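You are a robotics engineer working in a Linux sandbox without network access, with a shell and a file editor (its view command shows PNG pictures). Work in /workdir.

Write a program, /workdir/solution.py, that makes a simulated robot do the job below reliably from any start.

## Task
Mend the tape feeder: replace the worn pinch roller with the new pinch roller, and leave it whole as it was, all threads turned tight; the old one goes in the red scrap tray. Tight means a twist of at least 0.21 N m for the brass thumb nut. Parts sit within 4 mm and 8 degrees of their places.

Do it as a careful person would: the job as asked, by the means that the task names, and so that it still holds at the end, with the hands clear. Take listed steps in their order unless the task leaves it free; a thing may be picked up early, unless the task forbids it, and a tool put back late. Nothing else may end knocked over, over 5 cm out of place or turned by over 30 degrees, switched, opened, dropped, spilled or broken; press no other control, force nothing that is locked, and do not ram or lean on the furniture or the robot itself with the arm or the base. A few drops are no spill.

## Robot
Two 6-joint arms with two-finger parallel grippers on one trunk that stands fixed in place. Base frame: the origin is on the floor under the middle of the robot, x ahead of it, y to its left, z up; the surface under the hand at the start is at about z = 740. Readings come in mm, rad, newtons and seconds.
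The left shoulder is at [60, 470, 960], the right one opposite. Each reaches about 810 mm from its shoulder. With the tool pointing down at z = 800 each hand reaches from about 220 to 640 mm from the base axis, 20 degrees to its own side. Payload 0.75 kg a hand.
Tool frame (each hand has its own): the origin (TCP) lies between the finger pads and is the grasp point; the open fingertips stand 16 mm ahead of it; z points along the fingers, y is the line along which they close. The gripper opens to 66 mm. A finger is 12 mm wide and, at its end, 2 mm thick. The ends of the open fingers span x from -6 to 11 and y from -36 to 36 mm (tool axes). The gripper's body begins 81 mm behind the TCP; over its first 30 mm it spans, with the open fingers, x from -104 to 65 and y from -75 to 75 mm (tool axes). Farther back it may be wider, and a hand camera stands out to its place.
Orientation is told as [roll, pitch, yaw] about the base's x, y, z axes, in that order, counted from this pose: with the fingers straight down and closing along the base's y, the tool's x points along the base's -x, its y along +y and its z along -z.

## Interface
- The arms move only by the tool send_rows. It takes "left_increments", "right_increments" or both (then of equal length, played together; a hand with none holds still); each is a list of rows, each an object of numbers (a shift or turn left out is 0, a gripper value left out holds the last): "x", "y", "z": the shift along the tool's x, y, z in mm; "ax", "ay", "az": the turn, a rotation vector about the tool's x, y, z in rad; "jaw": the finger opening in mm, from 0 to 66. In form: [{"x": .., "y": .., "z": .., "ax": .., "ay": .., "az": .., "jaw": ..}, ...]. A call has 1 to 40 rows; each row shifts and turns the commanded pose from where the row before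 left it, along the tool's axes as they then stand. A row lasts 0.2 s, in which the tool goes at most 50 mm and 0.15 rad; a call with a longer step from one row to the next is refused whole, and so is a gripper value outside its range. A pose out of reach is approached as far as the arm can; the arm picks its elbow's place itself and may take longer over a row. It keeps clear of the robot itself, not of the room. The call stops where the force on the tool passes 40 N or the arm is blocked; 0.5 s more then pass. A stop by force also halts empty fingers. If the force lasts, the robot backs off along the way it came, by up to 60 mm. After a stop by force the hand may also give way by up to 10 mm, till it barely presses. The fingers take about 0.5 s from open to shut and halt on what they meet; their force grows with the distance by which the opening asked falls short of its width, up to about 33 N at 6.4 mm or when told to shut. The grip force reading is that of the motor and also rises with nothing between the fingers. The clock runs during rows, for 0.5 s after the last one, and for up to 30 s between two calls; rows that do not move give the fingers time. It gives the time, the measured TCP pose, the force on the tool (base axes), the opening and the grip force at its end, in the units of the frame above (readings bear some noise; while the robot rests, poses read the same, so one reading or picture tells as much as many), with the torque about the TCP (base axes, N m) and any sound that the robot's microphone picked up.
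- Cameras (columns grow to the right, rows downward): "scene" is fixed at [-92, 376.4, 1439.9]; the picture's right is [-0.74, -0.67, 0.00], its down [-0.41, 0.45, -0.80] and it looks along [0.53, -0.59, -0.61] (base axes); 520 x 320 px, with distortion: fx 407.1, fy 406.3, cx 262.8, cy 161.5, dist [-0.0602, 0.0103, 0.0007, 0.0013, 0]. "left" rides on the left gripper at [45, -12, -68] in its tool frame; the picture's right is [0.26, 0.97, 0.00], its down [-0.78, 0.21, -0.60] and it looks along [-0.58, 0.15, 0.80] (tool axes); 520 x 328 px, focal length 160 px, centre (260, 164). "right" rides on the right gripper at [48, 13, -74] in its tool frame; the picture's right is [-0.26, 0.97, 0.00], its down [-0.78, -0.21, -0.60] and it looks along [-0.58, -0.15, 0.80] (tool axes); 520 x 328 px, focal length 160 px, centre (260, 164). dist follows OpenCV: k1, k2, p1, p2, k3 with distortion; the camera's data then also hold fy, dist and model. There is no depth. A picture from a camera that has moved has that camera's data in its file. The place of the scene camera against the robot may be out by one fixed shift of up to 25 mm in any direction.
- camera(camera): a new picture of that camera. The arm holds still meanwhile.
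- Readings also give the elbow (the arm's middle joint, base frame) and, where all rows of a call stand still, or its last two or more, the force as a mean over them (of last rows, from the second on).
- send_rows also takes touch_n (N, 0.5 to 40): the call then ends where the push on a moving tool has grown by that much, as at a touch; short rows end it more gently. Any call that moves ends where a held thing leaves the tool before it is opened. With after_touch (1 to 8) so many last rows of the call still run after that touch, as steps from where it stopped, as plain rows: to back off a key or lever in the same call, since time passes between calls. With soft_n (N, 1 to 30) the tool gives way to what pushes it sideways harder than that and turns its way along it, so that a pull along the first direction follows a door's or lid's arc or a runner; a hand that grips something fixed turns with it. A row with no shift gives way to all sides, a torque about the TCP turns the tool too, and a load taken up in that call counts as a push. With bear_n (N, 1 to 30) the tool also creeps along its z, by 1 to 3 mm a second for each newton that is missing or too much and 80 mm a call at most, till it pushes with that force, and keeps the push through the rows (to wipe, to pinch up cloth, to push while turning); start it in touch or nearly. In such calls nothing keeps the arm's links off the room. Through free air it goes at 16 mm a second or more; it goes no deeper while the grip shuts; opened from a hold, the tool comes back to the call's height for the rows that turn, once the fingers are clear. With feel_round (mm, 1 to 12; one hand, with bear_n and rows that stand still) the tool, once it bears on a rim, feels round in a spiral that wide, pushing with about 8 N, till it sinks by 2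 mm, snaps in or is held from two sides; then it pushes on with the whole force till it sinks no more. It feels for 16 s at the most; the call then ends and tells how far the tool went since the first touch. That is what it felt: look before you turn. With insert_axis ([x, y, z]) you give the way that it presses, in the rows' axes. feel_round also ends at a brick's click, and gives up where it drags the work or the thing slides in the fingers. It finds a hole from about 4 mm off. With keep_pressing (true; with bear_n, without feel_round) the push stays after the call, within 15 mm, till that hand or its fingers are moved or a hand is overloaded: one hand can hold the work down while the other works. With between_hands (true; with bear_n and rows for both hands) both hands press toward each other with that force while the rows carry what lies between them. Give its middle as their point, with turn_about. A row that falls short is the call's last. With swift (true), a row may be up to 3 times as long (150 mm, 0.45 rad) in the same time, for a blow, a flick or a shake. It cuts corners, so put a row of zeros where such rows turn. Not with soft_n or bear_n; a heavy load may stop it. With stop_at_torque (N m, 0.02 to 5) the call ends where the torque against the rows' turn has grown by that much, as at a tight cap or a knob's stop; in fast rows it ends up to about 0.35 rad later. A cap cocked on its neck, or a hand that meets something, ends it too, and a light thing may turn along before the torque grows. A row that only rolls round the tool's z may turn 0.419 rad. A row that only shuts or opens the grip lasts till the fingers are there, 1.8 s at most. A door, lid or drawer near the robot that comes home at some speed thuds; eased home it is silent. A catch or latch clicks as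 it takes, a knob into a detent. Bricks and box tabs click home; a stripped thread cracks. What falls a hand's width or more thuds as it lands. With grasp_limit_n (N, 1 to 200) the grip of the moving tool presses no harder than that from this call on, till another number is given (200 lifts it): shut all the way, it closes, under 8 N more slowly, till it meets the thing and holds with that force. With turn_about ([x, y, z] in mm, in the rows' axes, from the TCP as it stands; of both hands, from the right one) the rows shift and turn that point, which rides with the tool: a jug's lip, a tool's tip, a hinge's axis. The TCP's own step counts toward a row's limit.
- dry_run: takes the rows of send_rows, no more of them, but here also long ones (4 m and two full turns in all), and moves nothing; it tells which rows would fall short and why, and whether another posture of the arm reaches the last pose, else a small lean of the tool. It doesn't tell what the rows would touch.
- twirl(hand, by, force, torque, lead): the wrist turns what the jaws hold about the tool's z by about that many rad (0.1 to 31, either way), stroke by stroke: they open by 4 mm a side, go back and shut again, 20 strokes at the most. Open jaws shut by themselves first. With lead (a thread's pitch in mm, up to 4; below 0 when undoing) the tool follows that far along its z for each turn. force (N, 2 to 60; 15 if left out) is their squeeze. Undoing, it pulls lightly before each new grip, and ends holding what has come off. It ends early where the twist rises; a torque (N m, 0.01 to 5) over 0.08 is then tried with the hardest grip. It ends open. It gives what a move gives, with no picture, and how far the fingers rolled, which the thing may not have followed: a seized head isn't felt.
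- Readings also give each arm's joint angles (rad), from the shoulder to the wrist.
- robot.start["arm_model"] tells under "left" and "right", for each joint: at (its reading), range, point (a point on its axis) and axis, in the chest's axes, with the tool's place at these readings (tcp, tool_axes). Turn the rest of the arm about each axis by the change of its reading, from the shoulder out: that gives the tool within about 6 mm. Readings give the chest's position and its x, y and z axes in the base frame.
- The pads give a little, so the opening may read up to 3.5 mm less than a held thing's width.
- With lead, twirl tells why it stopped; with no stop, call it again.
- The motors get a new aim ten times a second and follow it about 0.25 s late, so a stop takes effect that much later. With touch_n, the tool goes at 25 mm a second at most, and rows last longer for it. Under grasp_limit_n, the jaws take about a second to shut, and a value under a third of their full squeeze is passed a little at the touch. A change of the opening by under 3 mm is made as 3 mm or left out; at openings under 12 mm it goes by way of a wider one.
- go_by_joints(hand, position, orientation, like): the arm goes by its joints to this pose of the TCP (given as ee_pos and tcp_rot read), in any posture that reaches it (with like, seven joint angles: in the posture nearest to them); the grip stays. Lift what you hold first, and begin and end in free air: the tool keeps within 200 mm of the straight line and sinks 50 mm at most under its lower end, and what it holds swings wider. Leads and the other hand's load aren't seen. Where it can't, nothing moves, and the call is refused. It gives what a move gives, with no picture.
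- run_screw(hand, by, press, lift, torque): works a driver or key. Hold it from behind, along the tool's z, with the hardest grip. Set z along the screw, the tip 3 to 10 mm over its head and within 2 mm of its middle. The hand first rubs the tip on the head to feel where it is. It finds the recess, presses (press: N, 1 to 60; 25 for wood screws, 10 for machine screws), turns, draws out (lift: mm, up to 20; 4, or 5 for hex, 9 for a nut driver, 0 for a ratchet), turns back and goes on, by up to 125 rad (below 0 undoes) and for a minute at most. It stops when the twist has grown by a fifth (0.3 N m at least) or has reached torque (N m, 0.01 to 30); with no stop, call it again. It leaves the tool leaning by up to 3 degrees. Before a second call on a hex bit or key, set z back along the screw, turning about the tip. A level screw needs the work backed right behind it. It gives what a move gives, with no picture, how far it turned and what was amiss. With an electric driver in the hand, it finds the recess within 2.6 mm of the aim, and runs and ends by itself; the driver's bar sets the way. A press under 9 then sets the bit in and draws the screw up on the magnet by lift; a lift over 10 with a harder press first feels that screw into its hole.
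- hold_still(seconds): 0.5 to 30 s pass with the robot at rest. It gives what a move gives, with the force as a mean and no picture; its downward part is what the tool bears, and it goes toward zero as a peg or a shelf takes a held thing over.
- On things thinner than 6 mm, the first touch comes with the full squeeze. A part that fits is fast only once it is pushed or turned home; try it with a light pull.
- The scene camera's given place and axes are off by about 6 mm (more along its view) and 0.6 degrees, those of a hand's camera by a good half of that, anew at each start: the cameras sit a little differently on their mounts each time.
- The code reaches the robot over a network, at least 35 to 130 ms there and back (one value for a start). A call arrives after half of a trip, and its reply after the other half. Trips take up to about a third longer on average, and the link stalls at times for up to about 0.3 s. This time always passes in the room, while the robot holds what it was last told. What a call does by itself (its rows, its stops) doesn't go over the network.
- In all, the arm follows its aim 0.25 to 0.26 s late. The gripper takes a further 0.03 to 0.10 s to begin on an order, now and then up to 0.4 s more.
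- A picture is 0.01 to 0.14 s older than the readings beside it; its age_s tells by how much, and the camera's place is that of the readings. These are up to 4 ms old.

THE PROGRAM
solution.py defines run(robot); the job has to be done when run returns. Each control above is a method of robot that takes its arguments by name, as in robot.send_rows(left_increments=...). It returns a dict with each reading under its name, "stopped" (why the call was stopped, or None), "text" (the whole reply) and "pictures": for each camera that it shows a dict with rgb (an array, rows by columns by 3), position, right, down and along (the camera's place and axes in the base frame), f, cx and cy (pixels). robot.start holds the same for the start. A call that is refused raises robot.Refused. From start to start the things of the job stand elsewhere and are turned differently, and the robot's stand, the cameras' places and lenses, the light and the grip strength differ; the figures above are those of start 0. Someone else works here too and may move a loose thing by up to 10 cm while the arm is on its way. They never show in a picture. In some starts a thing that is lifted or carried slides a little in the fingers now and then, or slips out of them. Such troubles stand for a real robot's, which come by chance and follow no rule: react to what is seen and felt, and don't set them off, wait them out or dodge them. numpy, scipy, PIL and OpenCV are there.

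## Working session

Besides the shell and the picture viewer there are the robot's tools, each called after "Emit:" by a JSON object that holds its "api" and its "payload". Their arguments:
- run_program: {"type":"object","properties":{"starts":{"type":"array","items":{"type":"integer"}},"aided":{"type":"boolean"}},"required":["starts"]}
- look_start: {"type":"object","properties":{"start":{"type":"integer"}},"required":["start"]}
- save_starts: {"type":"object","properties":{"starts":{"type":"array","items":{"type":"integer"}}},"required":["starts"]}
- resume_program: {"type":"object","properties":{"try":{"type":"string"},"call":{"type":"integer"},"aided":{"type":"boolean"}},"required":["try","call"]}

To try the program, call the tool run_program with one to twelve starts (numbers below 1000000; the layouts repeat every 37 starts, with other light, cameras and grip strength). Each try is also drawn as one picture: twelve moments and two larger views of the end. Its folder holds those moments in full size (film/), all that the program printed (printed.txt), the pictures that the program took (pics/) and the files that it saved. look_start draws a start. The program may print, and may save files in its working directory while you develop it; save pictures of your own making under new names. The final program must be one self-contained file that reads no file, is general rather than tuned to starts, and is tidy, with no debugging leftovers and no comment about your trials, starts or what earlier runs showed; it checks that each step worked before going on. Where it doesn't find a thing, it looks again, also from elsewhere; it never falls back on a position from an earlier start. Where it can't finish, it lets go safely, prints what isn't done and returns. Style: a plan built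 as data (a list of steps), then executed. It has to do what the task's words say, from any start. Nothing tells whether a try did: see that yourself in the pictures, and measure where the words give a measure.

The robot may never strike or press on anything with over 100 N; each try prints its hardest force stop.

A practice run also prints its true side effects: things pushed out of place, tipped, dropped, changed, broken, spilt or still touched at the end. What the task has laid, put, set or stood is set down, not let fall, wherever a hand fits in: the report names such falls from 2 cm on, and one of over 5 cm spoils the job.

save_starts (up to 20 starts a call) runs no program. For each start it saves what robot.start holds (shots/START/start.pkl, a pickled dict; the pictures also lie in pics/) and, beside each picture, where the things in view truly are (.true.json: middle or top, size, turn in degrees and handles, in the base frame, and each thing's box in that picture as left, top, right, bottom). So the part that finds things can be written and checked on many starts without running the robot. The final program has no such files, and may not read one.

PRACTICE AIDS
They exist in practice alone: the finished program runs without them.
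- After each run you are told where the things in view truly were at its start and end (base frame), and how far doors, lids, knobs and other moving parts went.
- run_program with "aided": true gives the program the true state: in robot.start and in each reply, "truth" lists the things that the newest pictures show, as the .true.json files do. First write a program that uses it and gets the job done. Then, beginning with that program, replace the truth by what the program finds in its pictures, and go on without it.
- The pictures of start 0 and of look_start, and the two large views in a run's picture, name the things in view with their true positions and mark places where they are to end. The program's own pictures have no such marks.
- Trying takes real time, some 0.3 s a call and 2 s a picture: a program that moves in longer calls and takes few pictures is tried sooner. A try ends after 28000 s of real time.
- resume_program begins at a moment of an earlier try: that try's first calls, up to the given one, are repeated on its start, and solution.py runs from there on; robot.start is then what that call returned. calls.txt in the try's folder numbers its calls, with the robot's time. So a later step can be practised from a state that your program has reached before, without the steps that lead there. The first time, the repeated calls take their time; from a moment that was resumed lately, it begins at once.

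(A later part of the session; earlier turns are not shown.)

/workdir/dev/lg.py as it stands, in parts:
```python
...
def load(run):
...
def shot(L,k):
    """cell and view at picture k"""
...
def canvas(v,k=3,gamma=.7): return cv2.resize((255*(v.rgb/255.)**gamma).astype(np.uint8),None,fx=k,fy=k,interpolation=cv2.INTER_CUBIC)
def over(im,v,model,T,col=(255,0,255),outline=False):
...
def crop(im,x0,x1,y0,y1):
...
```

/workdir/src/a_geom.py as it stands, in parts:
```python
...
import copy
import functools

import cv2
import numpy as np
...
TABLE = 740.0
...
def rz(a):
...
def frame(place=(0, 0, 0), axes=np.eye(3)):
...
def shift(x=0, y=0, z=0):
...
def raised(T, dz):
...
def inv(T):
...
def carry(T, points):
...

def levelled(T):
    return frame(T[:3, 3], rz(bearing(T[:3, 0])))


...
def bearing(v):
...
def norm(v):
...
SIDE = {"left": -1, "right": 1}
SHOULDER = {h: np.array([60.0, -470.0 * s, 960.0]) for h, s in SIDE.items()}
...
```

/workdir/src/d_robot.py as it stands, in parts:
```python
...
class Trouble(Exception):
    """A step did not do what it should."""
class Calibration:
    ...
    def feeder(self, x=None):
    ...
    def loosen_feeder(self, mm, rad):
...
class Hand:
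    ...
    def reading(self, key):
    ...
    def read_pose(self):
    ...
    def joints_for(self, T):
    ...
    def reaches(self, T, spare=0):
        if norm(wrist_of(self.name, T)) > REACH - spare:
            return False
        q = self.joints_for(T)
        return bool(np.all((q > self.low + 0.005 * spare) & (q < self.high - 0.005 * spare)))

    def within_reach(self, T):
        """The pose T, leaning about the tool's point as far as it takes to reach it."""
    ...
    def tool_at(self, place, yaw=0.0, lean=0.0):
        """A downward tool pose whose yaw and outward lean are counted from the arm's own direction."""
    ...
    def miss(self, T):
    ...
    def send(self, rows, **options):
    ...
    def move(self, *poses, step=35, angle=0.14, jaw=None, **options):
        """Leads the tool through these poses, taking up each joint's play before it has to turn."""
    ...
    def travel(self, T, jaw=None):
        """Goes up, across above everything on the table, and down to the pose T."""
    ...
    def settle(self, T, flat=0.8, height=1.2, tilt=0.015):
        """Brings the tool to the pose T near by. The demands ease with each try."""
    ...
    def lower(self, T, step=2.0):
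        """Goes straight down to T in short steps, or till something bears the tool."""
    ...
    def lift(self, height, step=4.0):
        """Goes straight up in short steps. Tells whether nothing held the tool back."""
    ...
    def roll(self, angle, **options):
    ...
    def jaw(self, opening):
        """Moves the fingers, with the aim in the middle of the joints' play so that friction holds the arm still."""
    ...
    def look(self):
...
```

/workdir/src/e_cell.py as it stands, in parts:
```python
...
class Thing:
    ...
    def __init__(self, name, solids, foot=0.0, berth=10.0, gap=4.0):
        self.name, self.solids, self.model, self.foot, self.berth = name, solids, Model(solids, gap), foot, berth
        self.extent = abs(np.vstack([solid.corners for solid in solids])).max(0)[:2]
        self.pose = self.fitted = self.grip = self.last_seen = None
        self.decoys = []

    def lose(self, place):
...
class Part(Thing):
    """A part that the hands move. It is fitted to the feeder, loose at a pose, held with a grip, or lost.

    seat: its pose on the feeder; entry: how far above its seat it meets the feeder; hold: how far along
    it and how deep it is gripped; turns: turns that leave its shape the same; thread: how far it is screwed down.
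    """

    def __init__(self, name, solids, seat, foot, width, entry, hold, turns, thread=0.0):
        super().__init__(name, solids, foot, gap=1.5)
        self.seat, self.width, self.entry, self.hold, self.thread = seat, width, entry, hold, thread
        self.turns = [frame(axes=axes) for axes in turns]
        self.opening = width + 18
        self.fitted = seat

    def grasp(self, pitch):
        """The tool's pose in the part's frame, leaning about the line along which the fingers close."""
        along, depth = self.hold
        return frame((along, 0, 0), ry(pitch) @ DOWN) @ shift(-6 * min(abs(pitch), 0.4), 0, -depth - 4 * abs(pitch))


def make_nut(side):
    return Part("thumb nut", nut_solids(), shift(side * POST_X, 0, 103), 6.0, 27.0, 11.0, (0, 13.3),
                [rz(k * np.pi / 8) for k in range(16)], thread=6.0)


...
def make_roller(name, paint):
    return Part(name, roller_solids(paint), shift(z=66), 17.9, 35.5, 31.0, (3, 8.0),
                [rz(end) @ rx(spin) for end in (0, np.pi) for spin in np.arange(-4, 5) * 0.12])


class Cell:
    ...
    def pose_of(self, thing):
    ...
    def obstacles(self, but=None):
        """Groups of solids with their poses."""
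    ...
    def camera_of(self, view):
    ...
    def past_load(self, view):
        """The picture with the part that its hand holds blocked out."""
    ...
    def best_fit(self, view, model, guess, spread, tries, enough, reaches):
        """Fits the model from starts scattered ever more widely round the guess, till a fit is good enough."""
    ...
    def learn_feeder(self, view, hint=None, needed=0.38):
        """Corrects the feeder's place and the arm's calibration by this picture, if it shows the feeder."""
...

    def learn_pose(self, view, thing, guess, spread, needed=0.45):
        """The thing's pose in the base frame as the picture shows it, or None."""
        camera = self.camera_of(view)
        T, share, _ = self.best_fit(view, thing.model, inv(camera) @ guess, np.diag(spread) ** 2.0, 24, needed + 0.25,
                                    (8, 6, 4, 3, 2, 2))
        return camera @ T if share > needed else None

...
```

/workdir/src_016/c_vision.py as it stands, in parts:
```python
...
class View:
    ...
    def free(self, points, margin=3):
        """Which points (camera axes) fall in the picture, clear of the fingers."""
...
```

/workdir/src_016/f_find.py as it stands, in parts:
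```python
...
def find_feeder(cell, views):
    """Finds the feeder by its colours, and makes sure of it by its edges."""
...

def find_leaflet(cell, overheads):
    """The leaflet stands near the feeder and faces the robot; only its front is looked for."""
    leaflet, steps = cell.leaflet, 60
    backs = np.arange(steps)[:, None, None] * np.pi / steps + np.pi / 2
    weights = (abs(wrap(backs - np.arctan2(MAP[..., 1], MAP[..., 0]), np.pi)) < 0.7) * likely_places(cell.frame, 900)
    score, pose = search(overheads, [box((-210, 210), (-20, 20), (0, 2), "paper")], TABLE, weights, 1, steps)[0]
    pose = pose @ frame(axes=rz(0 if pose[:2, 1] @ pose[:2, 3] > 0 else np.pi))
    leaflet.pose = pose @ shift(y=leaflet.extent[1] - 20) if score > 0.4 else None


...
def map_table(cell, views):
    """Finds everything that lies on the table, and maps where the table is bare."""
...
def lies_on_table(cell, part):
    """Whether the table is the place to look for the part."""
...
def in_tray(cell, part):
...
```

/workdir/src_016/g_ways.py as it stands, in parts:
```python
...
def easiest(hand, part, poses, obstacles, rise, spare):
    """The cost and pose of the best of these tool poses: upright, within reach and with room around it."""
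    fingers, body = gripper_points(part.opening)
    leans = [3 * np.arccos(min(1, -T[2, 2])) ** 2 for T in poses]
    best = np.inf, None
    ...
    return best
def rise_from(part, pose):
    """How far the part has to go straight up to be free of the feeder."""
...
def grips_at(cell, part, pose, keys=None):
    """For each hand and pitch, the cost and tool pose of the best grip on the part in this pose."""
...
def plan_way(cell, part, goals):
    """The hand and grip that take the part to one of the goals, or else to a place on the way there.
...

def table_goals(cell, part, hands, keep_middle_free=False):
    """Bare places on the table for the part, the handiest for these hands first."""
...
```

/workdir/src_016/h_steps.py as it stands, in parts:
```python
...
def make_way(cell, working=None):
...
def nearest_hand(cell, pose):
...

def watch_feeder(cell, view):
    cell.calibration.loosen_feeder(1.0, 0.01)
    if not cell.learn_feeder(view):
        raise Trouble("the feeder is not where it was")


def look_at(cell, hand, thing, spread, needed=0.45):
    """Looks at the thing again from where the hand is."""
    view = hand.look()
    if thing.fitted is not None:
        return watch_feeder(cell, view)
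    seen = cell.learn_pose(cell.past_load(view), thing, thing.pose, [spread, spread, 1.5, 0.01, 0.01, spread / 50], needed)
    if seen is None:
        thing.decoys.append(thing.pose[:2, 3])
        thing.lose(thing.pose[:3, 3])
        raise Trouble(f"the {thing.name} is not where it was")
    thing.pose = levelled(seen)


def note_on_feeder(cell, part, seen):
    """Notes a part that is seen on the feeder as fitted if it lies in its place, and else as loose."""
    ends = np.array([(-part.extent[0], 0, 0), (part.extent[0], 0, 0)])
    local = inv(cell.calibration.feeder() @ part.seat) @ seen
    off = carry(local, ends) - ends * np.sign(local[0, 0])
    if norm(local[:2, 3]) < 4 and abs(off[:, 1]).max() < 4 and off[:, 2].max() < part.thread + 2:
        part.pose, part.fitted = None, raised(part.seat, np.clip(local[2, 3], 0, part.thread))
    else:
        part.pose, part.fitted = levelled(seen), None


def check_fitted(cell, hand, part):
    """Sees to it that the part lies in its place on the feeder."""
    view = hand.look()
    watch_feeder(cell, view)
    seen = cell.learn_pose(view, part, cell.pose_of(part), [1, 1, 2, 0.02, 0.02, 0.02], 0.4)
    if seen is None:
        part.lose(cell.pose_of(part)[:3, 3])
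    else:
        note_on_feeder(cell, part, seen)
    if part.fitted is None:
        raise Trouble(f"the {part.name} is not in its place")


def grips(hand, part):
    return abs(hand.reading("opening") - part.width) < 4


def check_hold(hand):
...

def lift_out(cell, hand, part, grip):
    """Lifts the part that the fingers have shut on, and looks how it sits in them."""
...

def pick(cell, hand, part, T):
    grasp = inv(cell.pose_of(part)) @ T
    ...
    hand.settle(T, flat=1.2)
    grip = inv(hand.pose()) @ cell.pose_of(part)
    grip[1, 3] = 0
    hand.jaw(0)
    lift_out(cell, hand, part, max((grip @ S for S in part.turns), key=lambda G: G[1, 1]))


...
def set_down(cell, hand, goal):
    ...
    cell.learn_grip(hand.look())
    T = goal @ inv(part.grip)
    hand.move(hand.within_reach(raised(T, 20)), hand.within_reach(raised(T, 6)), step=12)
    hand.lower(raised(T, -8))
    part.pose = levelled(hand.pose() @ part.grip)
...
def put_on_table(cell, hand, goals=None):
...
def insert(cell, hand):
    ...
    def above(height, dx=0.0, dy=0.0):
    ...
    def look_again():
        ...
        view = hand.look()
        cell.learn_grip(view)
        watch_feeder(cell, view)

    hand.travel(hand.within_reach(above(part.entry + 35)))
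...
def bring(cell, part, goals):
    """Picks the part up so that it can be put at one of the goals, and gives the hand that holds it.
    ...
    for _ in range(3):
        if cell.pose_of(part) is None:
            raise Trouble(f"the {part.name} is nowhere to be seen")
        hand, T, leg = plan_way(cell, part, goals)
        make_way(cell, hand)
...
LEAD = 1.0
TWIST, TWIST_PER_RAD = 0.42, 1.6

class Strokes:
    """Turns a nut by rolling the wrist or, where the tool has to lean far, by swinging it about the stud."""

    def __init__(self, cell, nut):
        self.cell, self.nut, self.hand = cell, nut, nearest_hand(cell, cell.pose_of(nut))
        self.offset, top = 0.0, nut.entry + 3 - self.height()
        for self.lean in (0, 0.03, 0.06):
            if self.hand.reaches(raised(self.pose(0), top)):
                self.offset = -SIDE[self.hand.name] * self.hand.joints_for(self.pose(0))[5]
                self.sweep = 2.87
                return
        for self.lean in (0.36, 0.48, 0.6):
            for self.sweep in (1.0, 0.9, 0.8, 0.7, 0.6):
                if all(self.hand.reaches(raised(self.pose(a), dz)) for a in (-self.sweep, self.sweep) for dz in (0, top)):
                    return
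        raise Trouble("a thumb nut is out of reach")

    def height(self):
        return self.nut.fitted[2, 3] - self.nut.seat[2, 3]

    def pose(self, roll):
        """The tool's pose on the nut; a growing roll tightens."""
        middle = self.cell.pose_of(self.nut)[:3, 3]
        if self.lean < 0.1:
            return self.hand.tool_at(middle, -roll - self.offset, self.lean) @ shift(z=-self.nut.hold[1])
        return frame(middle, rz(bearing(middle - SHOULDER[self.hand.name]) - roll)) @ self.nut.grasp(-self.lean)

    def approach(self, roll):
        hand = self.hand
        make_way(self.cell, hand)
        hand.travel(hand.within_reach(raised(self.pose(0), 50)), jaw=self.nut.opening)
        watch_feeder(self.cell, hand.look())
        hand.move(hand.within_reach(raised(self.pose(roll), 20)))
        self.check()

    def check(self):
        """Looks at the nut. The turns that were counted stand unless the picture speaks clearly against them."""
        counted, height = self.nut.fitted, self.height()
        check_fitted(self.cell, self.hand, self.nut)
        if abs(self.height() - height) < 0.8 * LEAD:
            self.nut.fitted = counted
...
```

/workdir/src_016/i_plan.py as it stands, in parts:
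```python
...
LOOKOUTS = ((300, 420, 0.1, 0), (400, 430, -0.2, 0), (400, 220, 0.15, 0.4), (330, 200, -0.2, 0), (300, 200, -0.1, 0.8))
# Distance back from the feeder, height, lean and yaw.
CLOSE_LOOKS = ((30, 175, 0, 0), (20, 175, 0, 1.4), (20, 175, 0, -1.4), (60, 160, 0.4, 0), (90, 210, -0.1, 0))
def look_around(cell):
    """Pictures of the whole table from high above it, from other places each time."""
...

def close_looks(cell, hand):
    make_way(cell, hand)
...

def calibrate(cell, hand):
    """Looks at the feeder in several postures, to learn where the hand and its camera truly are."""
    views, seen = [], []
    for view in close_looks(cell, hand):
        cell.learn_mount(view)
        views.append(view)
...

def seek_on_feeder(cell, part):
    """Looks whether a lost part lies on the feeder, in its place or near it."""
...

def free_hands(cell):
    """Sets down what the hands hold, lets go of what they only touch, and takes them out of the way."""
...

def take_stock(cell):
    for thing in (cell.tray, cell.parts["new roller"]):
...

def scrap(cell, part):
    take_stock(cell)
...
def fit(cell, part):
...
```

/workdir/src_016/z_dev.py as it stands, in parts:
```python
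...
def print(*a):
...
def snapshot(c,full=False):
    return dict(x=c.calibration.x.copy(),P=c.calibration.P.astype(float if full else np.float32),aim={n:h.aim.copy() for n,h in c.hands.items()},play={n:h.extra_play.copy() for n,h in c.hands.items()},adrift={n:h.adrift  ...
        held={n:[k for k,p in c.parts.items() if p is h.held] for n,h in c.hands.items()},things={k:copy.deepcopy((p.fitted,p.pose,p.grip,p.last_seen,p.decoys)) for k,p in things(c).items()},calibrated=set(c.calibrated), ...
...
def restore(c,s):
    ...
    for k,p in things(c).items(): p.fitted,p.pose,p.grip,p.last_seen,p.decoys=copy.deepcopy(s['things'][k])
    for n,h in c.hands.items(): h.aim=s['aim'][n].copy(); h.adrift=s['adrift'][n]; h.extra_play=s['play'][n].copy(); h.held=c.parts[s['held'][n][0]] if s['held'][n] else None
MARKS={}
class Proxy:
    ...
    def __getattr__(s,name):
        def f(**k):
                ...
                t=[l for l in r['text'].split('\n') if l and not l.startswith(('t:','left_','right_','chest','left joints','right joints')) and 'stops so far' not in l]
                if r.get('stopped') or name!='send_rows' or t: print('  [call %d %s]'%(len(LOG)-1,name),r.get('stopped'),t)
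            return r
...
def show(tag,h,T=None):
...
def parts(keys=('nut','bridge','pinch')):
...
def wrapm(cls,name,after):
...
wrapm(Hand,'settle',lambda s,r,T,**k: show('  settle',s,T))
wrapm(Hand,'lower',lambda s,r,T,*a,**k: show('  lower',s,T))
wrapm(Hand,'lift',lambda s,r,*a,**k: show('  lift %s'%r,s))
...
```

```bash
cd /workdir/src; cat > /workdir/dev/ed.py <<'E'
import os; os.chdir('/workdir/src')
def sub(f,a,b,n=1):
    s=open(f).read(); assert s.count(a)>=1,(f,a); assert n!=1 or s.count(a)==1,(f,a,s.count(a)); open(f,'w').write(s.replace(a,b))
def between(f,a,b,new):
    s=open(f).read(); i=s.index(a); j=s.index(b,i) if b else len(s); open(f,'w').write(s[:i]+new+s[j:])
E
python3 - <<'E'
exec(open('/workdir/dev/ed.py').read())
sub('d_robot.py','''                return False
        return True

    def withdraw''','''                return False
        return self.miss(top)[2] > -8

    def withdraw''')
sub('a_geom.py','''def levelled(T):
    return frame(T[:3, 3], rz(bearing(T[:3, 0])))
''','''def lean_of(T):
    """The angle between a pose's z axis and the upright, either way up."""
    return np.arccos(min(1, abs(T[2, 2])))


def levelled(T):
    return frame(T[:3, 3], rz(bearing(T[:3, 0])))


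def resting(T):
    """A pose that was seen, taken as level unless it clearly is not."""
    return levelled(T) if lean_of(T) < 0.08 else T
''')
sub('g_ways.py',"leans = [3 * np.arccos(min(1, -T[2, 2])) ** 2 for T in poses]","leans = [3 * lean_of(T) ** 2 for T in poses]")
sub('g_ways.py','''def table_goals(''','''def check_put(cell, hand, T):
    """Makes sure that the held part, as it now sits in the fingers, can be put down with this tool pose."""
    part = hand.held
    if easiest(hand, part, [T], cell.obstacles(but=part), rise_from(part, T @ part.grip), -5)[1] is None:
        raise Trouble(f"the {part.name} has shifted too far in the fingers")


def table_goals(''')
f='e_cell.py'
sub(f,'''        self.decoys = []
''','''        self.round_about, self.decoys = None, []
''')
between(f,"    seat: its pose on the feeder;","    def grasp(",'''    seat: its pose on the feeder; entry: how far above its seat it meets the feeder; hold: how far along
    it and how deep it is gripped; turns: turns that leave its shape the same; round_about: the axis
    about which it is round; thread: how far it is screwed down.
    """

    def __init__(self, name, solids, seat, foot, width, entry, hold, turns, round_about=None, thread=0.0):
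        super().__init__(name, solids, foot, gap=1.5)
        self.seat, self.width, self.entry, self.hold, self.thread = seat, width, entry, hold, thread
        self.turns, self.round_about = [frame(axes=axes) for axes in turns], round_about
        self.opening = width + 18
        self.fitted = seat

    def height(self):
        """How far above its seat the fitted part is."""
        return self.fitted[2, 3] - self.seat[2, 3]

    def sway(self, mm):
        """The spread of a pose that may be off by so much at any of the part's edges."""
        return mm / np.array([1, 1, 1, self.extent[1], self.extent[0], self.extent[0]])

''')
sub(f,"for k in range(16)], thread=6.0)","for k in range(16)], round_about=2, thread=6.0)")
sub(f,"for spin in np.arange(-4, 5) * 0.12])","for spin in np.arange(-4, 5) * 0.12], round_about=0)")
between(f,"    def learn_pose(",None,'''    def fit_pose(self, view, thing, guess, spread, tries=24, enough=0.7):
        """The thing's pose in the base frame that suits the picture best, and the share of edges that agree."""
        camera, spread = self.camera_of(view), np.array(spread, float)
        if thing.round_about is not None:
            spread[3 + thing.round_about] = 0.005
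        T, share, _ = self.best_fit(view, thing.model, inv(camera) @ guess, np.diag(spread ** 2), tries, enough,
                                    (8, 6, 4, 3, 2, 2))
        return camera @ T, share

    def learn_grip(self, view):
        """Corrects how the held part sits in the fingers, between which it may have slid or pivoted."""
        part, tool = self.hands[view.hand].held, self.calibration.tool(view.hand, view.joints)
        seen, share = self.fit_pose(view, part, tool @ part.grip, [1.5, 1.5, 1.5, 0.02, 0.05, 0.02], 12)
        if share < 0.7:
            wide = self.fit_pose(view, part, tool @ part.grip, [5, 1.5, 3, 0.03, 0.2, 0.03], 60, 0.8)
            seen, share = max((seen, share + 0.05), wide, key=lambda fit: fit[1])
        if share > 0.5:
            part.grip = inv(tool) @ seen
        return share > 0.5


''')

f='h_steps.py'
between(f,"def look_at(","def grips(",'''def look_at(cell, hand, thing, spread, needed=0.45):
    """Looks at the thing again from where the hand is."""
    view = hand.look()
    if thing.fitted is not None:
        return watch_feeder(cell, view)
    seen, share = cell.fit_pose(cell.past_load(view), thing, thing.pose, [spread, spread, 1.5, 0.01, 0.01, spread / 50],
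                                enough=needed + 0.25)
    if share < needed:
        thing.decoys.append(thing.pose[:2, 3])
        thing.lose(thing.pose[:3, 3])
        raise Trouble(f"the {thing.name} is not where it was")
    thing.pose = resting(seen)


def note_on_feeder(cell, part, seen):
    """Notes a part that is seen on the feeder as fitted if it lies in its place, and else as loose.

    A nut's height is known best from counting its turns. Failing that, it is taken as lower than it looks.
    """
    ends = np.array([(-part.extent[0], 0, 0), (part.extent[0], 0, 0)])
    local = inv(cell.calibration.feeder() @ part.seat) @ seen
    off, height = carry(local, ends) - ends * np.sign(local[0, 0]), local[2, 3]
    centred = norm(local[:2, 3]) < 4 and abs(off[:, 1]).max() < 4
    if not (centred and lean_of(local) < 0.15 and height < part.thread + 3.5 and off[:, 2].max() < part.thread + 6):
        part.pose, part.fitted = resting(seen), None
    elif part.fitted is None or abs(part.height() - height) > 2.5:
        part.pose, part.fitted = None, raised(part.seat, np.clip(height - 1.5, 0, part.thread))


def check_fitted(cell, hand, part):
    """Sees to it that the part lies in its place on the feeder."""
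    view = hand.look()
    watch_feeder(cell, view)
    seen, share = cell.fit_pose(view, part, cell.pose_of(part), [1, 1, 2, 0.02, 0.02, 0.02], enough=0.65)
    if share < 0.4:
        part.lose(cell.pose_of(part)[:3, 3])
    else:
        note_on_feeder(cell, part, seen)
    if part.fitted is None:
        raise Trouble(f"the {part.name} is not in its place")


''')
between(f,"def lift_out(","def pick(",'''def shut_on(hand, part):
    hand.jaw(0)
    if not grips(hand, part):
        raise Trouble(f"the fingers missed the {part.name}")


def lift_out(cell, hand, part, grip):
    """Lifts the part that the fingers have shut on, and looks how it sits in them. Tells whether it came free."""
    start, pose, fitted = hand.pose(), part.pose, part.fitted
    rise = rise_from(part, cell.pose_of(part)) + 2
    hand.held, part.grip, part.pose, part.fitted = part, grip, None, None
    if not hand.lift(rise):
        hand.held, part.grip, part.pose, part.fitted = None, None, pose, fitted
        hand.lower(start)
        return False
    check_hold(hand)
    cell.learn_grip(hand.look())
    return True


''')
sub(f,'''    hand.jaw(0)
    lift_out(cell, hand, part, max((grip @ S for S in part.turns), key=lambda G: G[1, 1]))
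''','''    shut_on(hand, part)
    if not lift_out(cell, hand, part, max((grip @ S for S in part.turns), key=lambda G: G[1, 1])):
        raise Trouble(f"the {part.name} does not come free")
''')
sub(f,'''    T = goal @ inv(part.grip)
    hand.move(hand.within_reach(raised(T, 20))''','''    T = goal @ inv(part.grip)
    check_put(cell, hand, T)
    hand.move(hand.within_reach(raised(T, 20))''')
sub(f,'''        cell.learn_grip(view)
        watch_feeder(cell, view)
''','''        watch_feeder(cell, view)
        if not cell.learn_grip(view):
            raise Trouble(f"the {part.name} does not sit in the fingers as it should")
        check_put(cell, hand, above(0))
''')
between(f,"class Strokes:",None,'''class Strokes:
    """Turns a nut by rolling the wrist or, where the tool has to lean far, by swinging it about the stud."""

    def __init__(self, cell, nut):
        self.cell, self.nut, self.hand = cell, nut, nearest_hand(cell, cell.pose_of(nut))
        self.offset, self.rise, top = 0.0, 0.0, nut.entry + 3 - nut.height()
        for self.lean, spare in ((0, 15), (0.03, 15), (0.06, 3)):
            if self.hand.reaches(raised(self.pose(0), top), spare):
                self.offset = -SIDE[self.hand.name] * self.hand.joints_for(self.pose(0))[5]
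                self.sweep = 2.87
                return
        for spare, self.lean, self.sweep in itertools.product((10, 0), (0.36, 0.48, 0.6), (1.0, 0.9, 0.8, 0.7, 0.6)):
            ends = [raised(self.pose(roll), dz) for roll in (-self.sweep, self.sweep) for dz in (0, top)]
            if all(self.hand.reaches(T, spare) for T in ends):
                return
        raise Trouble("a thumb nut is out of reach")

    def most(self):
        """Twice as many strokes as the thread needs."""
        return int(2 * np.pi * self.nut.thread / LEAD / self.sweep)

    def pose(self, roll):
        """The tool's pose on the nut; a growing roll tightens."""
        middle = self.cell.pose_of(self.nut)[:3, 3]
        if self.lean < 0.1:
            return self.hand.tool_at(middle, -roll - self.offset, self.lean) @ shift(z=-self.nut.hold[1])
        return frame(middle, rz(bearing(middle - SHOULDER[self.hand.name]) - roll)) @ self.nut.grasp(-self.lean)

    def approach(self, roll):
        hand = self.hand
        make_way(self.cell, hand)
        hand.travel(hand.within_reach(raised(self.pose(0), 50)), jaw=self.nut.opening)
        watch_feeder(self.cell, hand.look())
        hand.move(hand.within_reach(raised(self.pose(roll), 20)))
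        check_fitted(self.cell, hand, self.nut)

    def take(self, roll):
        """Shuts the fingers on the nut and bears down on it lightly, which keeps it on its thread."""
        self.hand.settle(raised(self.pose(roll), 0.5 - self.nut.height() / 4))
        shut_on(self.hand, self.nut)
        self.hand.move(raised(self.hand.pose(), -2))
        self.rise = self.hand.miss(self.pose(roll))[2] - 1

    def swing(self, start, end, **options):
        if self.lean < 0.1:
            return self.hand.roll(end - start, **options)
        rolls = np.linspace(start, end, int(abs(end - start) / 0.13) + 2)[1:]
        self.hand.move(*[raised(self.pose(roll), self.rise) for roll in rolls], **options)

    def turn(self, start, end, **options):
        """Turns the nut, and gives the height to which that would take it on an endless thread."""
        height = self.nut.height() - LEAD * (end - start) / (2 * np.pi)
        self.nut.fitted = raised(self.nut.seat, np.clip(height, 0, self.nut.thread))
        self.swing(start, end, **options)
        if not grips(self.hand, self.nut):
            raise Trouble("the fingers slipped off a thumb nut")
        return height

    def go_back(self, start, end):
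        """Opens the fingers, takes them back round the nut clear of the bridge, and looks at the nut."""
        self.hand.jaw(40)
        self.rise = max(0, 2.5 - self.nut.height())
        if self.hand.miss(self.pose(start))[2] < 1 - self.nut.height():
            self.hand.settle(raised(self.pose(start), self.rise), flat=2.5, height=1.5, tilt=0.04)
        self.swing(start, end, stop_at_torque=0.35)
        check_fitted(self.cell, self.hand, self.nut)

    def twist(self):
        """The torque with which the nut resists tightening."""
        return -self.hand.read_pose()[:3, 2] @ self.hand.reading("ft_torque") / np.cos(self.lean)

    def tighten(self, roll):
        """Turns on from this roll in short steps. Tells whether the twist was reached within the stroke."""
        while roll < self.sweep:
            step = np.clip((TWIST - self.twist()) / TWIST_PER_RAD, 0.025, 0.15)
            self.turn(roll, roll + step)
            roll += step
            if self.twist() > TWIST:
                self.hand.send([{"az": 0.0}] * 3)
                if self.twist() > TWIST - 0.02:
                    return True
        return False


def unscrew(cell, nut):
    """Undoes the nut and lifts it off its stud. Gives the hand that holds it."""
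    strokes = Strokes(cell, nut)
    hand, sweep, spare = strokes.hand, strokes.sweep, 0.0
    strokes.approach(sweep)
    for _ in range(strokes.most()):
        strokes.take(sweep)
        spare += max(0, strokes.turn(sweep, -sweep) - nut.thread)
        if spare > 0.3 * LEAD:
            grip = inv(hand.pose()) @ cell.pose_of(nut)
            if lift_out(cell, hand, nut, grip):
                return hand
            spare = -0.3 * LEAD
        strokes.go_back(-sweep, sweep)
    raise Trouble("a thumb nut does not come undone")


def screw_down(cell, nut):
    """Runs the nut down in long strokes, and tightens it in short steps by the twist that is felt."""
    strokes = Strokes(cell, nut)
    hand, sweep = strokes.hand, strokes.sweep
    strokes.approach(-sweep)
    for _ in range(strokes.most()):
        strokes.take(-sweep)
        fast = np.clip((nut.height() / LEAD - 0.8) * 2 * np.pi, 0, 2 * sweep) - sweep
        if fast > -sweep:
            strokes.turn(-sweep, fast, stop_at_torque=0.35)
        if strokes.tighten(fast):
            hand.jaw(nut.opening)
            hand.withdraw()
            check_fitted(cell, hand, nut)
            if nut.height() > LEAD:
                raise Trouble("a thumb nut binds above its seat")
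            nut.fitted = nut.seat
            return
        strokes.go_back(sweep, -sweep)
    raise Trouble("a thumb nut does not get tight")


''')
sub('a_geom.py',"import functools\n","import functools\nimport itertools\n")

f='i_plan.py'
sub(f,"# Distance back from the feeder, height","# Distance back from what is looked at, height")
between(f,"def close_looks(","def calibrate(",'''def close_looks(cell, hand, pose):
    make_way(cell, hand)
    way = (pose[:3, 3] - SHOULDER[hand.name])[:2]
    for back, height, lean, yaw in CLOSE_LOOKS:
        place = SHOULDER[hand.name][:2] + way * min(1 - back / norm(way), 560 / norm(way))
        hand.travel(hand.within_reach(hand.tool_at(np.r_[place, TABLE + height], yaw, lean)))
        yield hand.look()


''')
sub(f,'''    for view in close_looks(cell, hand):
        cell.learn_mount''','''    for view in close_looks(cell, hand, cell.calibration.feeder()):
        cell.learn_mount''')
between(f,"def seek_on_feeder(","def free_hands(",'''def seek(cell, part, views, guesses):
    """Of the poses near these guesses, the one in which the part agrees best with all pictures, or None."""
    best = 0.45, None
    for view, (guess, spread) in itertools.product(views, guesses):
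        pose, share = cell.fit_pose(view, part, guess, spread, enough=0.8)
        if share > best[0]:
            shares = [cell.fit_pose(other, part, pose, part.sway(0.7), 1)[1] for other in views]
            best = max(best, (np.mean(sorted(shares)[-3:]), pose), key=lambda fit: fit[0])
    return best[1]


def seek_on_feeder(cell, part):
    """Looks whether a lost part lies on the feeder, in its place or askew near it."""
    seat, views = cell.calibration.feeder() @ part.seat, []
    cell.calibration.loosen_feeder(1.0, 0.01)
    for view in close_looks(cell, nearest_hand(cell, seat), seat):
        views += [view] * bool(cell.learn_feeder(view))
    guesses = [(cell.calibration.feeder() @ raised(part.seat, height), part.sway(mm))
               for height, mm in ((part.thread / 2, 2), (part.entry - 3, 2), (0.7 * part.entry, 5))]
    seen = seek(cell, part, views, guesses)
    if seen is not None:
        note_on_feeder(cell, part, seen)


def seek_in_tray(cell, part):
    views = list(close_looks(cell, nearest_hand(cell, cell.tray.pose), cell.tray.pose))
    guesses = [(cell.tray.pose @ shift(0, y, 4 + part.foot), [10, 8, 1.5, 0.02, 0.02, 0.15]) for y in (-24, 0, 24)]
    seen = seek(cell, part, views, guesses)
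    if seen is not None:
        part.pose = resting(seen)


def lost_near(cell, pose):
    return [part for part in cell.parts.values() if cell.pose_of(part) is None and part.grip is None
            and part.last_seen is not None and pose is not None and norm(part.last_seen - pose[:2, 3]) < 130]


def survey(cell):
    """Finds out where everything is."""
    views = look_around(cell)
    find_feeder(cell, views)
    for hand in cell.hands.values():
        if hand.name not in cell.calibrated:
            views += calibrate(cell, hand)
    for part in lost_near(cell, cell.calibration.feeder()):
        seek_on_feeder(cell, part)
    map_table(cell, views)
    for part in lost_near(cell, cell.tray.pose):
        seek_in_tray(cell, part)


''')
between(f,"def take_stock(","def scrap(",'''def check_seen(cell, *things):
    for thing in things:
        if cell.pose_of(thing) is None:
            raise Trouble(f"the {thing.name} is nowhere to be seen")


def take_stock(cell):
    check_seen(cell, cell.tray, cell.parts["new roller"])


def take_off(cell, part):
    check_seen(cell, part)
    if part.fitted is not None and part.thread:
        put_on_table(cell, unscrew(cell, part))
    elif not lies_on_table(cell, part) and not in_tray(cell, part):
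        goals = table_goals(cell, part, [nearest_hand(cell, cell.pose_of(part)).name], keep_middle_free=True)
        put_on_table(cell, bring(cell, part, goals), goals)


''')
s=open(f).read(); i=s.index("def check_seen("); j=s.index("def take_stock("); cs=s[i:j]; open(f,'w').write(s[:i]+s[j:])
sub('h_steps.py',"def watch_feeder(",cs+"def watch_feeder(")
sub('h_steps.py','''        if cell.pose_of(part) is None:
            raise Trouble(f"the {part.name} is nowhere to be seen")
        hand, T''','''        check_seen(cell, part)
        hand, T''')
sub('f_find.py',"    find_leaflet(cell, overheads)\n","    if cell.bare is None:\n        find_leaflet(cell, overheads)\n")
sub('z_dev.py',"adrift={n:h.adrift for n,h in c.hands.items()},","")
sub('z_dev.py'," h.adrift=s['adrift'][n];","")
sub('z_dev.py',"if r.get('stopped') or name!='send_rows' or t:","t=[l for l in t if 'by its joints' not in l]\n                if r.get('stopped') or t:")
sub('z_dev.py',"wrapm(Hand,'lower'","wrapm(Hand,'nudge',lambda s,r,T: show('      nudge',s,T))\nwrapm(Strokes,'take',lambda s,r,a: show('  take',s.hand,s.pose(a)))\nwrapm(Strokes,'go_back',lambda s,r,a,b: show('  back',s.hand,s.pose(b)))\nwrapm(Hand,'lower'")
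E
grep -n "learn_pose\|\.height()" *.py | grep -v "^h_steps" ; grep -h "go_by" ../runs/018_*/out.txt | head -2; ./mk
```

```text
  [call 1 go_by_joints] None []
  [call 3 go_by_joints] None []
```

```bash
cd /workdir/src; python3 - <<'E'
exec(open('/workdir/dev/ed.py').read())
f='h_steps.py'
between(f,"def lift_out(","    if not hand.lift(",'''def lift_out(cell, hand, part):
    """Lifts the part that the fingers have shut on, and looks how it sits in them. Tells whether it came free."""
    start, pose, fitted = hand.pose(), part.pose, part.fitted
    rise = rise_from(part, cell.pose_of(part)) + 2
    grip = max((inv(start) @ cell.pose_of(part) @ S for S in part.turns), key=lambda G: G[1, 1])
    grip[1, 3] = 0
    hand.held, part.grip, part.pose, part.fitted = part, grip, None, None
''')
sub(f,'''    grip = inv(hand.pose()) @ cell.pose_of(part)
    grip[1, 3] = 0
    shut_on(hand, part)
    if not lift_out(cell, hand, part, max((grip @ S for S in part.turns), key=lambda G: G[1, 1])):''','''    shut_on(hand, part)
    if not lift_out(cell, hand, part):''')
sub(f,'''            grip = inv(hand.pose()) @ cell.pose_of(nut)
            if lift_out(cell, hand, nut, grip):''','''            if lift_out(cell, hand, nut):''')
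E
./mk; cd ..; grep -n "pic.*right\]\|pic.*left\]\|Trying\|seen " runs/016_start8/out.txt | sed -n '/Trying to take off the pressure bridge: the held/,+40p' | head -30; grep -n "Trying" runs/016_start10/out.txt
```

```text
521:Trying to take off the pressure bridge: the held thing left the tool.
526:  [pic 89 call 413 left]
529:  [pic 90 call 415 left]
532:  [pic 91 call 417 left]
535:  [pic 92 call 419 left]
538:  [pic 93 call 421 left]
542:  [pic 94 call 424 right]
545:  [pic 95 call 426 right]
548:  [pic 96 call 428 right]
551:  [pic 97 call 430 right]
554:  [pic 98 call 432 right]
563:  [pic 99 call 434 right]
567:  [pic 100 call 436 right]
573:  [pic 101 call 438 right]
579:  [pic 102 call 440 right]
585:  [pic 103 call 442 right]
602:  [pic 104 call 444 right]
605:Trying to put the worn roller in the scrap tray: the feeder is not where it was.
609:  [pic 105 call 447 left]
612:  [pic 106 call 449 left]
615:  [pic 107 call 451 left]
618:  [pic 108 call 453 left]
621:  [pic 109 call 455 left]
625:  [pic 110 call 458 right]
628:  [pic 111 call 460 right]
631:  [pic 112 call 462 right]
634:  [pic 113 call 464 right]
637:  [pic 114 call 466 right]
646:  [pic 115 call 468 right]
650:  [pic 116 call 470 right]
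534:Trying to lay the new roller in the feeder: the new pinch roller is not in its place.
701:Trying to lay the new roller in the feeder: the new pinch roller does not go into its place.
716:Trying to lay the new roller in the feeder: the right arm could not get there.
826:Trying to lay the new roller in the feeder: the new pinch roller is not in its place.
919:Trying to lay the new roller in the feeder: the new pinch roller is not in its place.
1357:Trying to screw the second thumb nut tight: the right hand is held up.
1414:Trying to screw the second thumb nut tight: the right hand is held up.
1473:Trying to screw the second thumb nut tight: the right hand is held up.
1530:Trying to screw the second thumb nut tight: the right hand is held up.
1597:Trying to screw the second thumb nut tight: the right hand is held up.
1651:Trying to screw the second thumb nut tight: the right hand is held up.
```

```bash
cd /workdir; cat > dev/t8.py <<'E'
from lg import *
import time
def test(run,ks,key,name):
    L=load(run); cell,_=shot(L,ks[-1]); views=[shot(L,k)[1] for k in ks]; part=cell.parts[key]; part.fitted=part.pose=None
    t=time.time()
    guesses=[(cell.calibration.feeder() @ raised(part.seat, height), part.sway(mm)) for height, mm in ((part.thread / 2, 2), (part.entry - 3, 2), (0.7 * part.entry, 5))]
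    seen=seek(cell,part,views,guesses); dt=time.time()-t
    tr=[x for x in views[-1].truth if name in x['name'] and 'centre' in x]; f=[x for x in views[-1].truth if x['name']=='tape feeder frame'][0]
    print(run,key,'%.1fs'%dt,None if seen is None else (seen[:3,3].round(1),np.degrees(bearing(seen[:,0])).round(),np.degrees(lean_of(seen)).round()),[(x['centre'],x['yaw'],x['tilt']) for x in tr],'feeder',cell.calibration.feeder()[:2,3],f['centre'])
    if seen is None: return []
    print('   shares',[round(cell.fit_pose(v,part,seen,part.sway(.7),1)[1],2) for v in views]); note_on_feeder(cell,part,seen); print('   fitted',part.fitted is not None)
    try:
        r=plan_way(cell,part,[(0,cell.calibration.feeder()@part.seat)]) if cell.bare is not None else grips_at(cell,part,cell.pose_of(part)); print('   grips',[(k[0],round(k[1],2),round(c[0],2)) for k,c in r.items()])
    except Trouble as e: print(e)
    return [crop(over(canvas(v,4),v,part.model,inv(cell.camera_of(v))@seen),160,360,60,260) for v in views[:3]]
ims=test('016_start0',[119,120,121],'second nut','brass')+test('016_start8',[99,100,101,102,103],'bridge','bridge')
cv2.imwrite('/workdir/v/a.png',cv2.resize(np.vstack([np.hstack(ims[:3]),np.hstack(ims[3:6])]),None,fx=.55,fy=.55,interpolation=cv2.INTER_AREA)[...,::-1])
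E
cd dev; python3 t8.py
```

```text
016_start0 second nut 2.2s (array([445.7, -21.7, 850.2]), np.float64(4.0), np.float64(41.0)) [([445.0, -16.0, 851.0], 126.0, 41), ([299.0, -30.0, 843.0], 151.0, 0)] feeder [369.3  -28.25] [369.0, -23.0, 794.0]
   shares [np.float64(0.72), np.float64(0.93), np.float64(0.68)]
   fitted False
   grips [('left', np.float64(-0.6), np.float64(2.26)), ('left', np.float64(0.6), np.float64(2.16)), ('right', np.float64(-0.6), np.float64(1.13)), ('right', np.float64(0.6), np.float64(2.09))]
016_start8 bridge 6.6s (array([ 354.8, -112.4,  849.8]), np.float64(-102.0), np.float64(1.0)) [([363.0, -104.0, 842.0], -99.0, 11)] feeder [ 375.38 -106.49] [380.0, -109.0, 794.0]
   shares [np.float64(0.47), np.float64(0.42), np.float64(0.64), np.float64(0.52), np.float64(0.59)]
   fitted False
   grips [('left', np.float64(-0.6), np.float64(1.1)), ('left', np.float64(-0.48), np.float64(0.75)), ('left', np.float64(0.6), np.float64(1.34)), ('right', np.float64(-0.6), np.float64(1.12)), ('right', np.float64(-0.48), np.float64(0.71)), ('right', np.float64(-0.36), np.float64(0.4)), ('right', np.float64(-0.24), np.float64(0.18)), ('right', np.float64(-0.12), np.float64(0.05)), ('right', np.float64(0.0), np.float64(0.0)), ('right', np.float64(0.12), np.float64(0.05)), ('right', np.float64(0.24), np.float64(0.18)), ('right', np.float64(0.36), np.float64(0.39)), ('right', np.float64(0.48), np.float64(0.69)), ('right', np.float64(0.6), np.float64(1.08))]
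```

View /workdir/v/a.png

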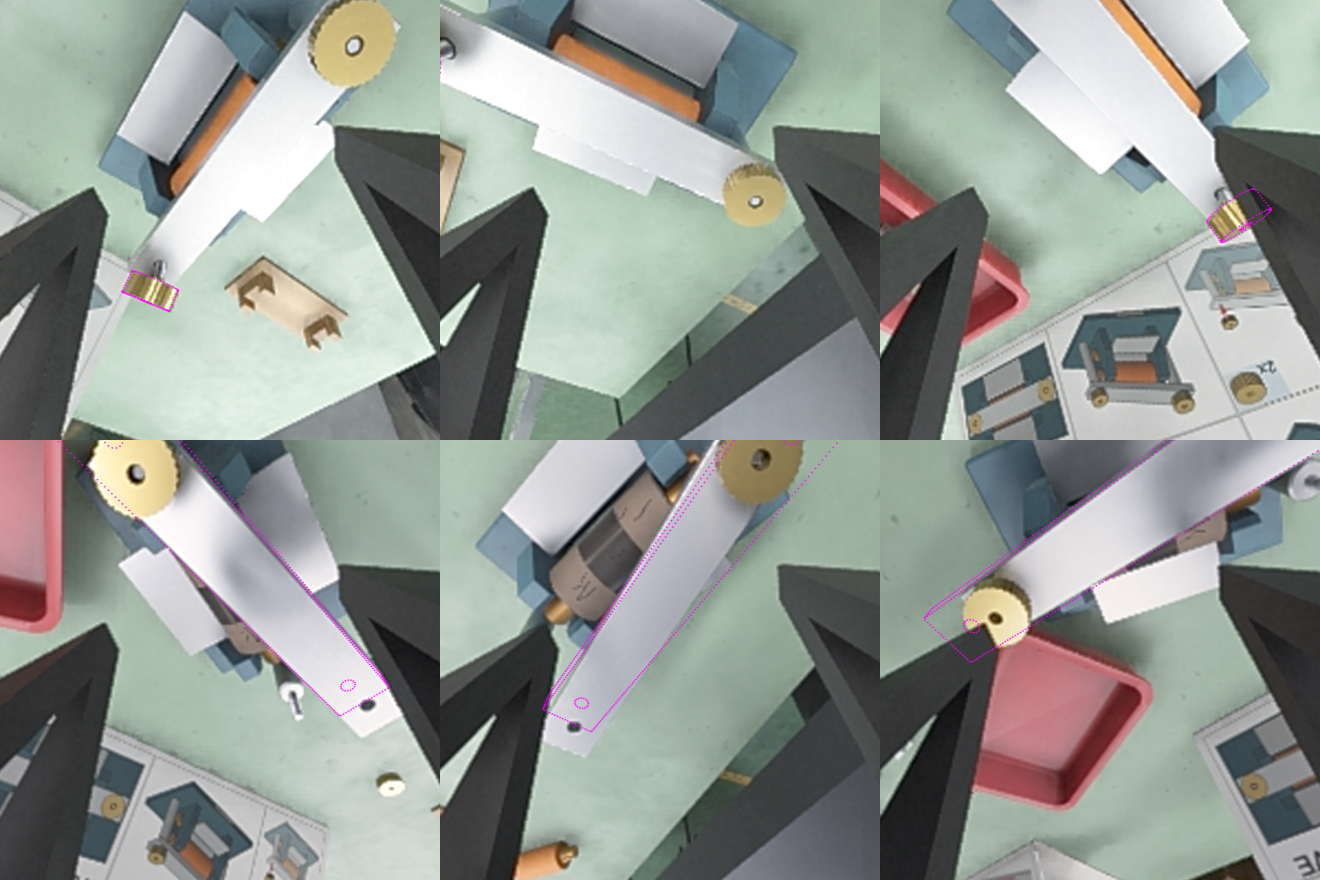

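```bash
cd /workdir/src; python3 - <<'E'
exec(open('/workdir/dev/ed.py').read())
between('i_plan.py',"    best = 0.45, None\n","def seek_on_feeder",'''    best = 0.45, None
    for _ in range(2):
        for view, (guess, spread) in itertools.product(views, guesses):
            pose, share = cell.fit_pose(view, part, guess, spread, enough=0.8)
            if share > best[0]:
                shares = [cell.fit_pose(other, part, pose, part.sway(0.7), 1)[1] for other in views]
                best = max(best, (np.mean(sorted(shares)[-3:]), pose), key=lambda fit: fit[0])
        guesses = [] if best[1] is None else [(best[1], part.sway(5))]
    return best[1]


''')
E
./mk; cd ../dev; python3 t8.py | cut -c1-250
```

```text
016_start0 second nut 2.6s (array([445.8, -21.6, 850. ]), np.float64(4.0), np.float64(41.0)) [([445.0, -16.0, 851.0], 126.0, 41), ([299.0, -30.0, 843.0], 151.0, 0)] feeder [369.3  -28.25] [369.0, -23.0, 794.0]
   shares [np.float64(0.76), np.float64(0.93), np.float64(0.68)]
   fitted False
   grips [('left', np.float64(-0.6), np.float64(2.25)), ('left', np.float64(0.6), np.float64(2.15)), ('right', np.float64(-0.6), np.float64(1.13)), ('right', np.float64(0.6), np.float64(2.08))]
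016_start8 bridge 10.8s (array([ 356.5, -102.7,  850. ]), np.float64(-100.0), np.float64(9.0)) [([363.0, -104.0, 842.0], -99.0, 11)] feeder [ 375.38 -106.49] [380.0, -109.0, 794.0]
   shares [np.float64(0.76), np.float64(0.67), np.float64(0.68), np.float64(0.81), np.float64(0.8)]
   fitted False
   grips [('left', np.float64(-0.6), np.float64(0.66)), ('right', np.float64(-0.6), np.float64(0.83)), ('right', np.float64(-0.48), np.float64(0.46)), ('right', np.float64(-0.36), np.float64(0.27)), ('right', np.float64(-0.24), np.float64(0.16)), ('r
```

Emit:
{"api": "run_program", "payload": {"starts": [0,10], "aided": true}}

```text
start 0: the program ran to its end; ended at 893 s after 704 calls; force stops 0; side effects: none; picture: runs/019_start0/film.png
truly, at the start (base frame, mm): tape feeder frame middle [369.0, -23.0, 794.0], turned -175.0 degrees; drive roller middle [369.0, -23.0, 772.0], turned -175.0 degrees; new pinch roller middle [561.0, 120.0, 758.0], turned 80.0 degrees; pressure bridge middle [369.0, -23.0, 826.0], turned -175.0 degrees; brass thumb nut middle [438.0, -16.0, 843.0], turned -175.0 degrees; brass thumb nut middle [299.0, -30.0, 843.0], turned -175.0 degrees; worn pinch roller middle [369.0, -23.0, 806.0], turned -175.0 degrees; red scrap tray top [378.0, -266.0, 744.0], turned -1.0 degrees; roller rest middle [475.0, 150.0, 755.0], turned -90.0 degrees; red scrap tray middle [378.0, -266.0, 760.0], turned -1.0 degrees; leaflet middle [620.0, -196.0, 873.0], turned -92.0 degrees
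truly, at the end (base frame, mm): tape feeder frame middle [372.0, -19.0, 794.0], turned -171.0 degrees; drive roller middle [371.0, -19.0, 772.0], turned -171.0 degrees; new pinch roller middle [372.0, -19.0, 806.0], turned 9.0 degrees; pressure bridge middle [371.0, -19.0, 826.0], turned -171.0 degrees; brass thumb nut middle [441.0, -8.0, 843.0], turned 149.0 degrees; brass thumb nut middle [302.0, -29.0, 843.0], turned 96.0 degrees; worn pinch roller middle [376.0, -264.0, 762.0], turned 179.0 degrees; red scrap tray top [380.0, -265.0, 744.0], turned -1.0 degrees; red scrap tray middle [380.0, -265.0, 760.0], turned -1.0 degrees; square sign block middle [305.0, -620.0, 755.0], turned -104.0 degrees; aluminium spacer middle [380.0, -620.0, 751.0], turned -85.0 degrees; cotton word block middle [460.0, -615.0, 755.0], turned -84.0 degrees; size letter block middle [305.0, -700.0, 755.0], turned -10.0 degrees; thumb nut middle [380.0, -700.0, 745.0], turned 0.0 degrees; wash tub block middle [455.0, -700.0, 755.0], turned -82.0 degrees; leaflet middle [626.0, -198.0, 873.0], turned -91.0 degrees
Trying to take off the second thumb nut: the torque grew by the amount asked.
The feeder is mended.

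start 10: the program ran to its end; ended at 1498 s after 1109 calls; force stops 0; side effects: none; picture: runs/019_start10/film.png
truly, at the start (base frame, mm): tape feeder frame middle [459.0, -77.0, 794.0], turned -140.0 degrees; drive roller middle [459.0, -77.0, 772.0], turned -140.0 degrees; new pinch roller middle [368.0, 112.0, 758.0], turned -160.0 degrees; pressure bridge middle [459.0, -77.0, 826.0], turned -140.0 degrees; brass thumb nut middle [513.0, -32.0, 843.0], turned -140.0 degrees; brass thumb nut middle [405.0, -121.0, 843.0], turned -140.0 degrees; worn pinch roller middle [459.0, -77.0, 806.0], turned -140.0 degrees; red scrap tray top [565.0, -370.0, 744.0], turned -90.0 degrees; roller rest middle [575.0, 150.0, 755.0], turned -90.0 degrees; red scrap tray middle [565.0, -370.0, 760.0], turned -90.0 degrees; leaflet middle [733.0, -14.0, 873.0], turned -93.0 degrees
truly, at the end (base frame, mm): tape feeder frame middle [461.0, -76.0, 794.0], turned -142.0 degrees; drive roller middle [461.0, -76.0, 772.0], turned -142.0 degrees; new pinch roller middle [462.0, -75.0, 806.0], turned -142.0 degrees; pressure bridge middle [461.0, -76.0, 826.0], turned -142.0 degrees; brass thumb nut middle [516.0, -33.0, 843.0], turned -102.0 degrees; brass thumb nut middle [406.0, -119.0, 843.0], turned -170.0 degrees; worn pinch roller middle [565.0, -369.0, 762.0], turned -90.0 degrees; red scrap tray top [566.0, -370.0, 744.0], turned -90.0 degrees; square sign block middle [405.0, -620.0, 755.0], turned -104.0 degrees; aluminium spacer middle [480.0, -620.0, 751.0], turned -85.0 degrees; red scrap tray middle [566.0, -370.0, 760.0], turned -90.0 degrees; size letter block middle [405.0, -700.0, 755.0], turned -10.0 degrees; cotton word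 block middle [560.0, -615.0, 755.0], turned -84.0 degrees
Trying to lay the new roller in the feeder: the right hand is held up.
The feeder is mended.
```

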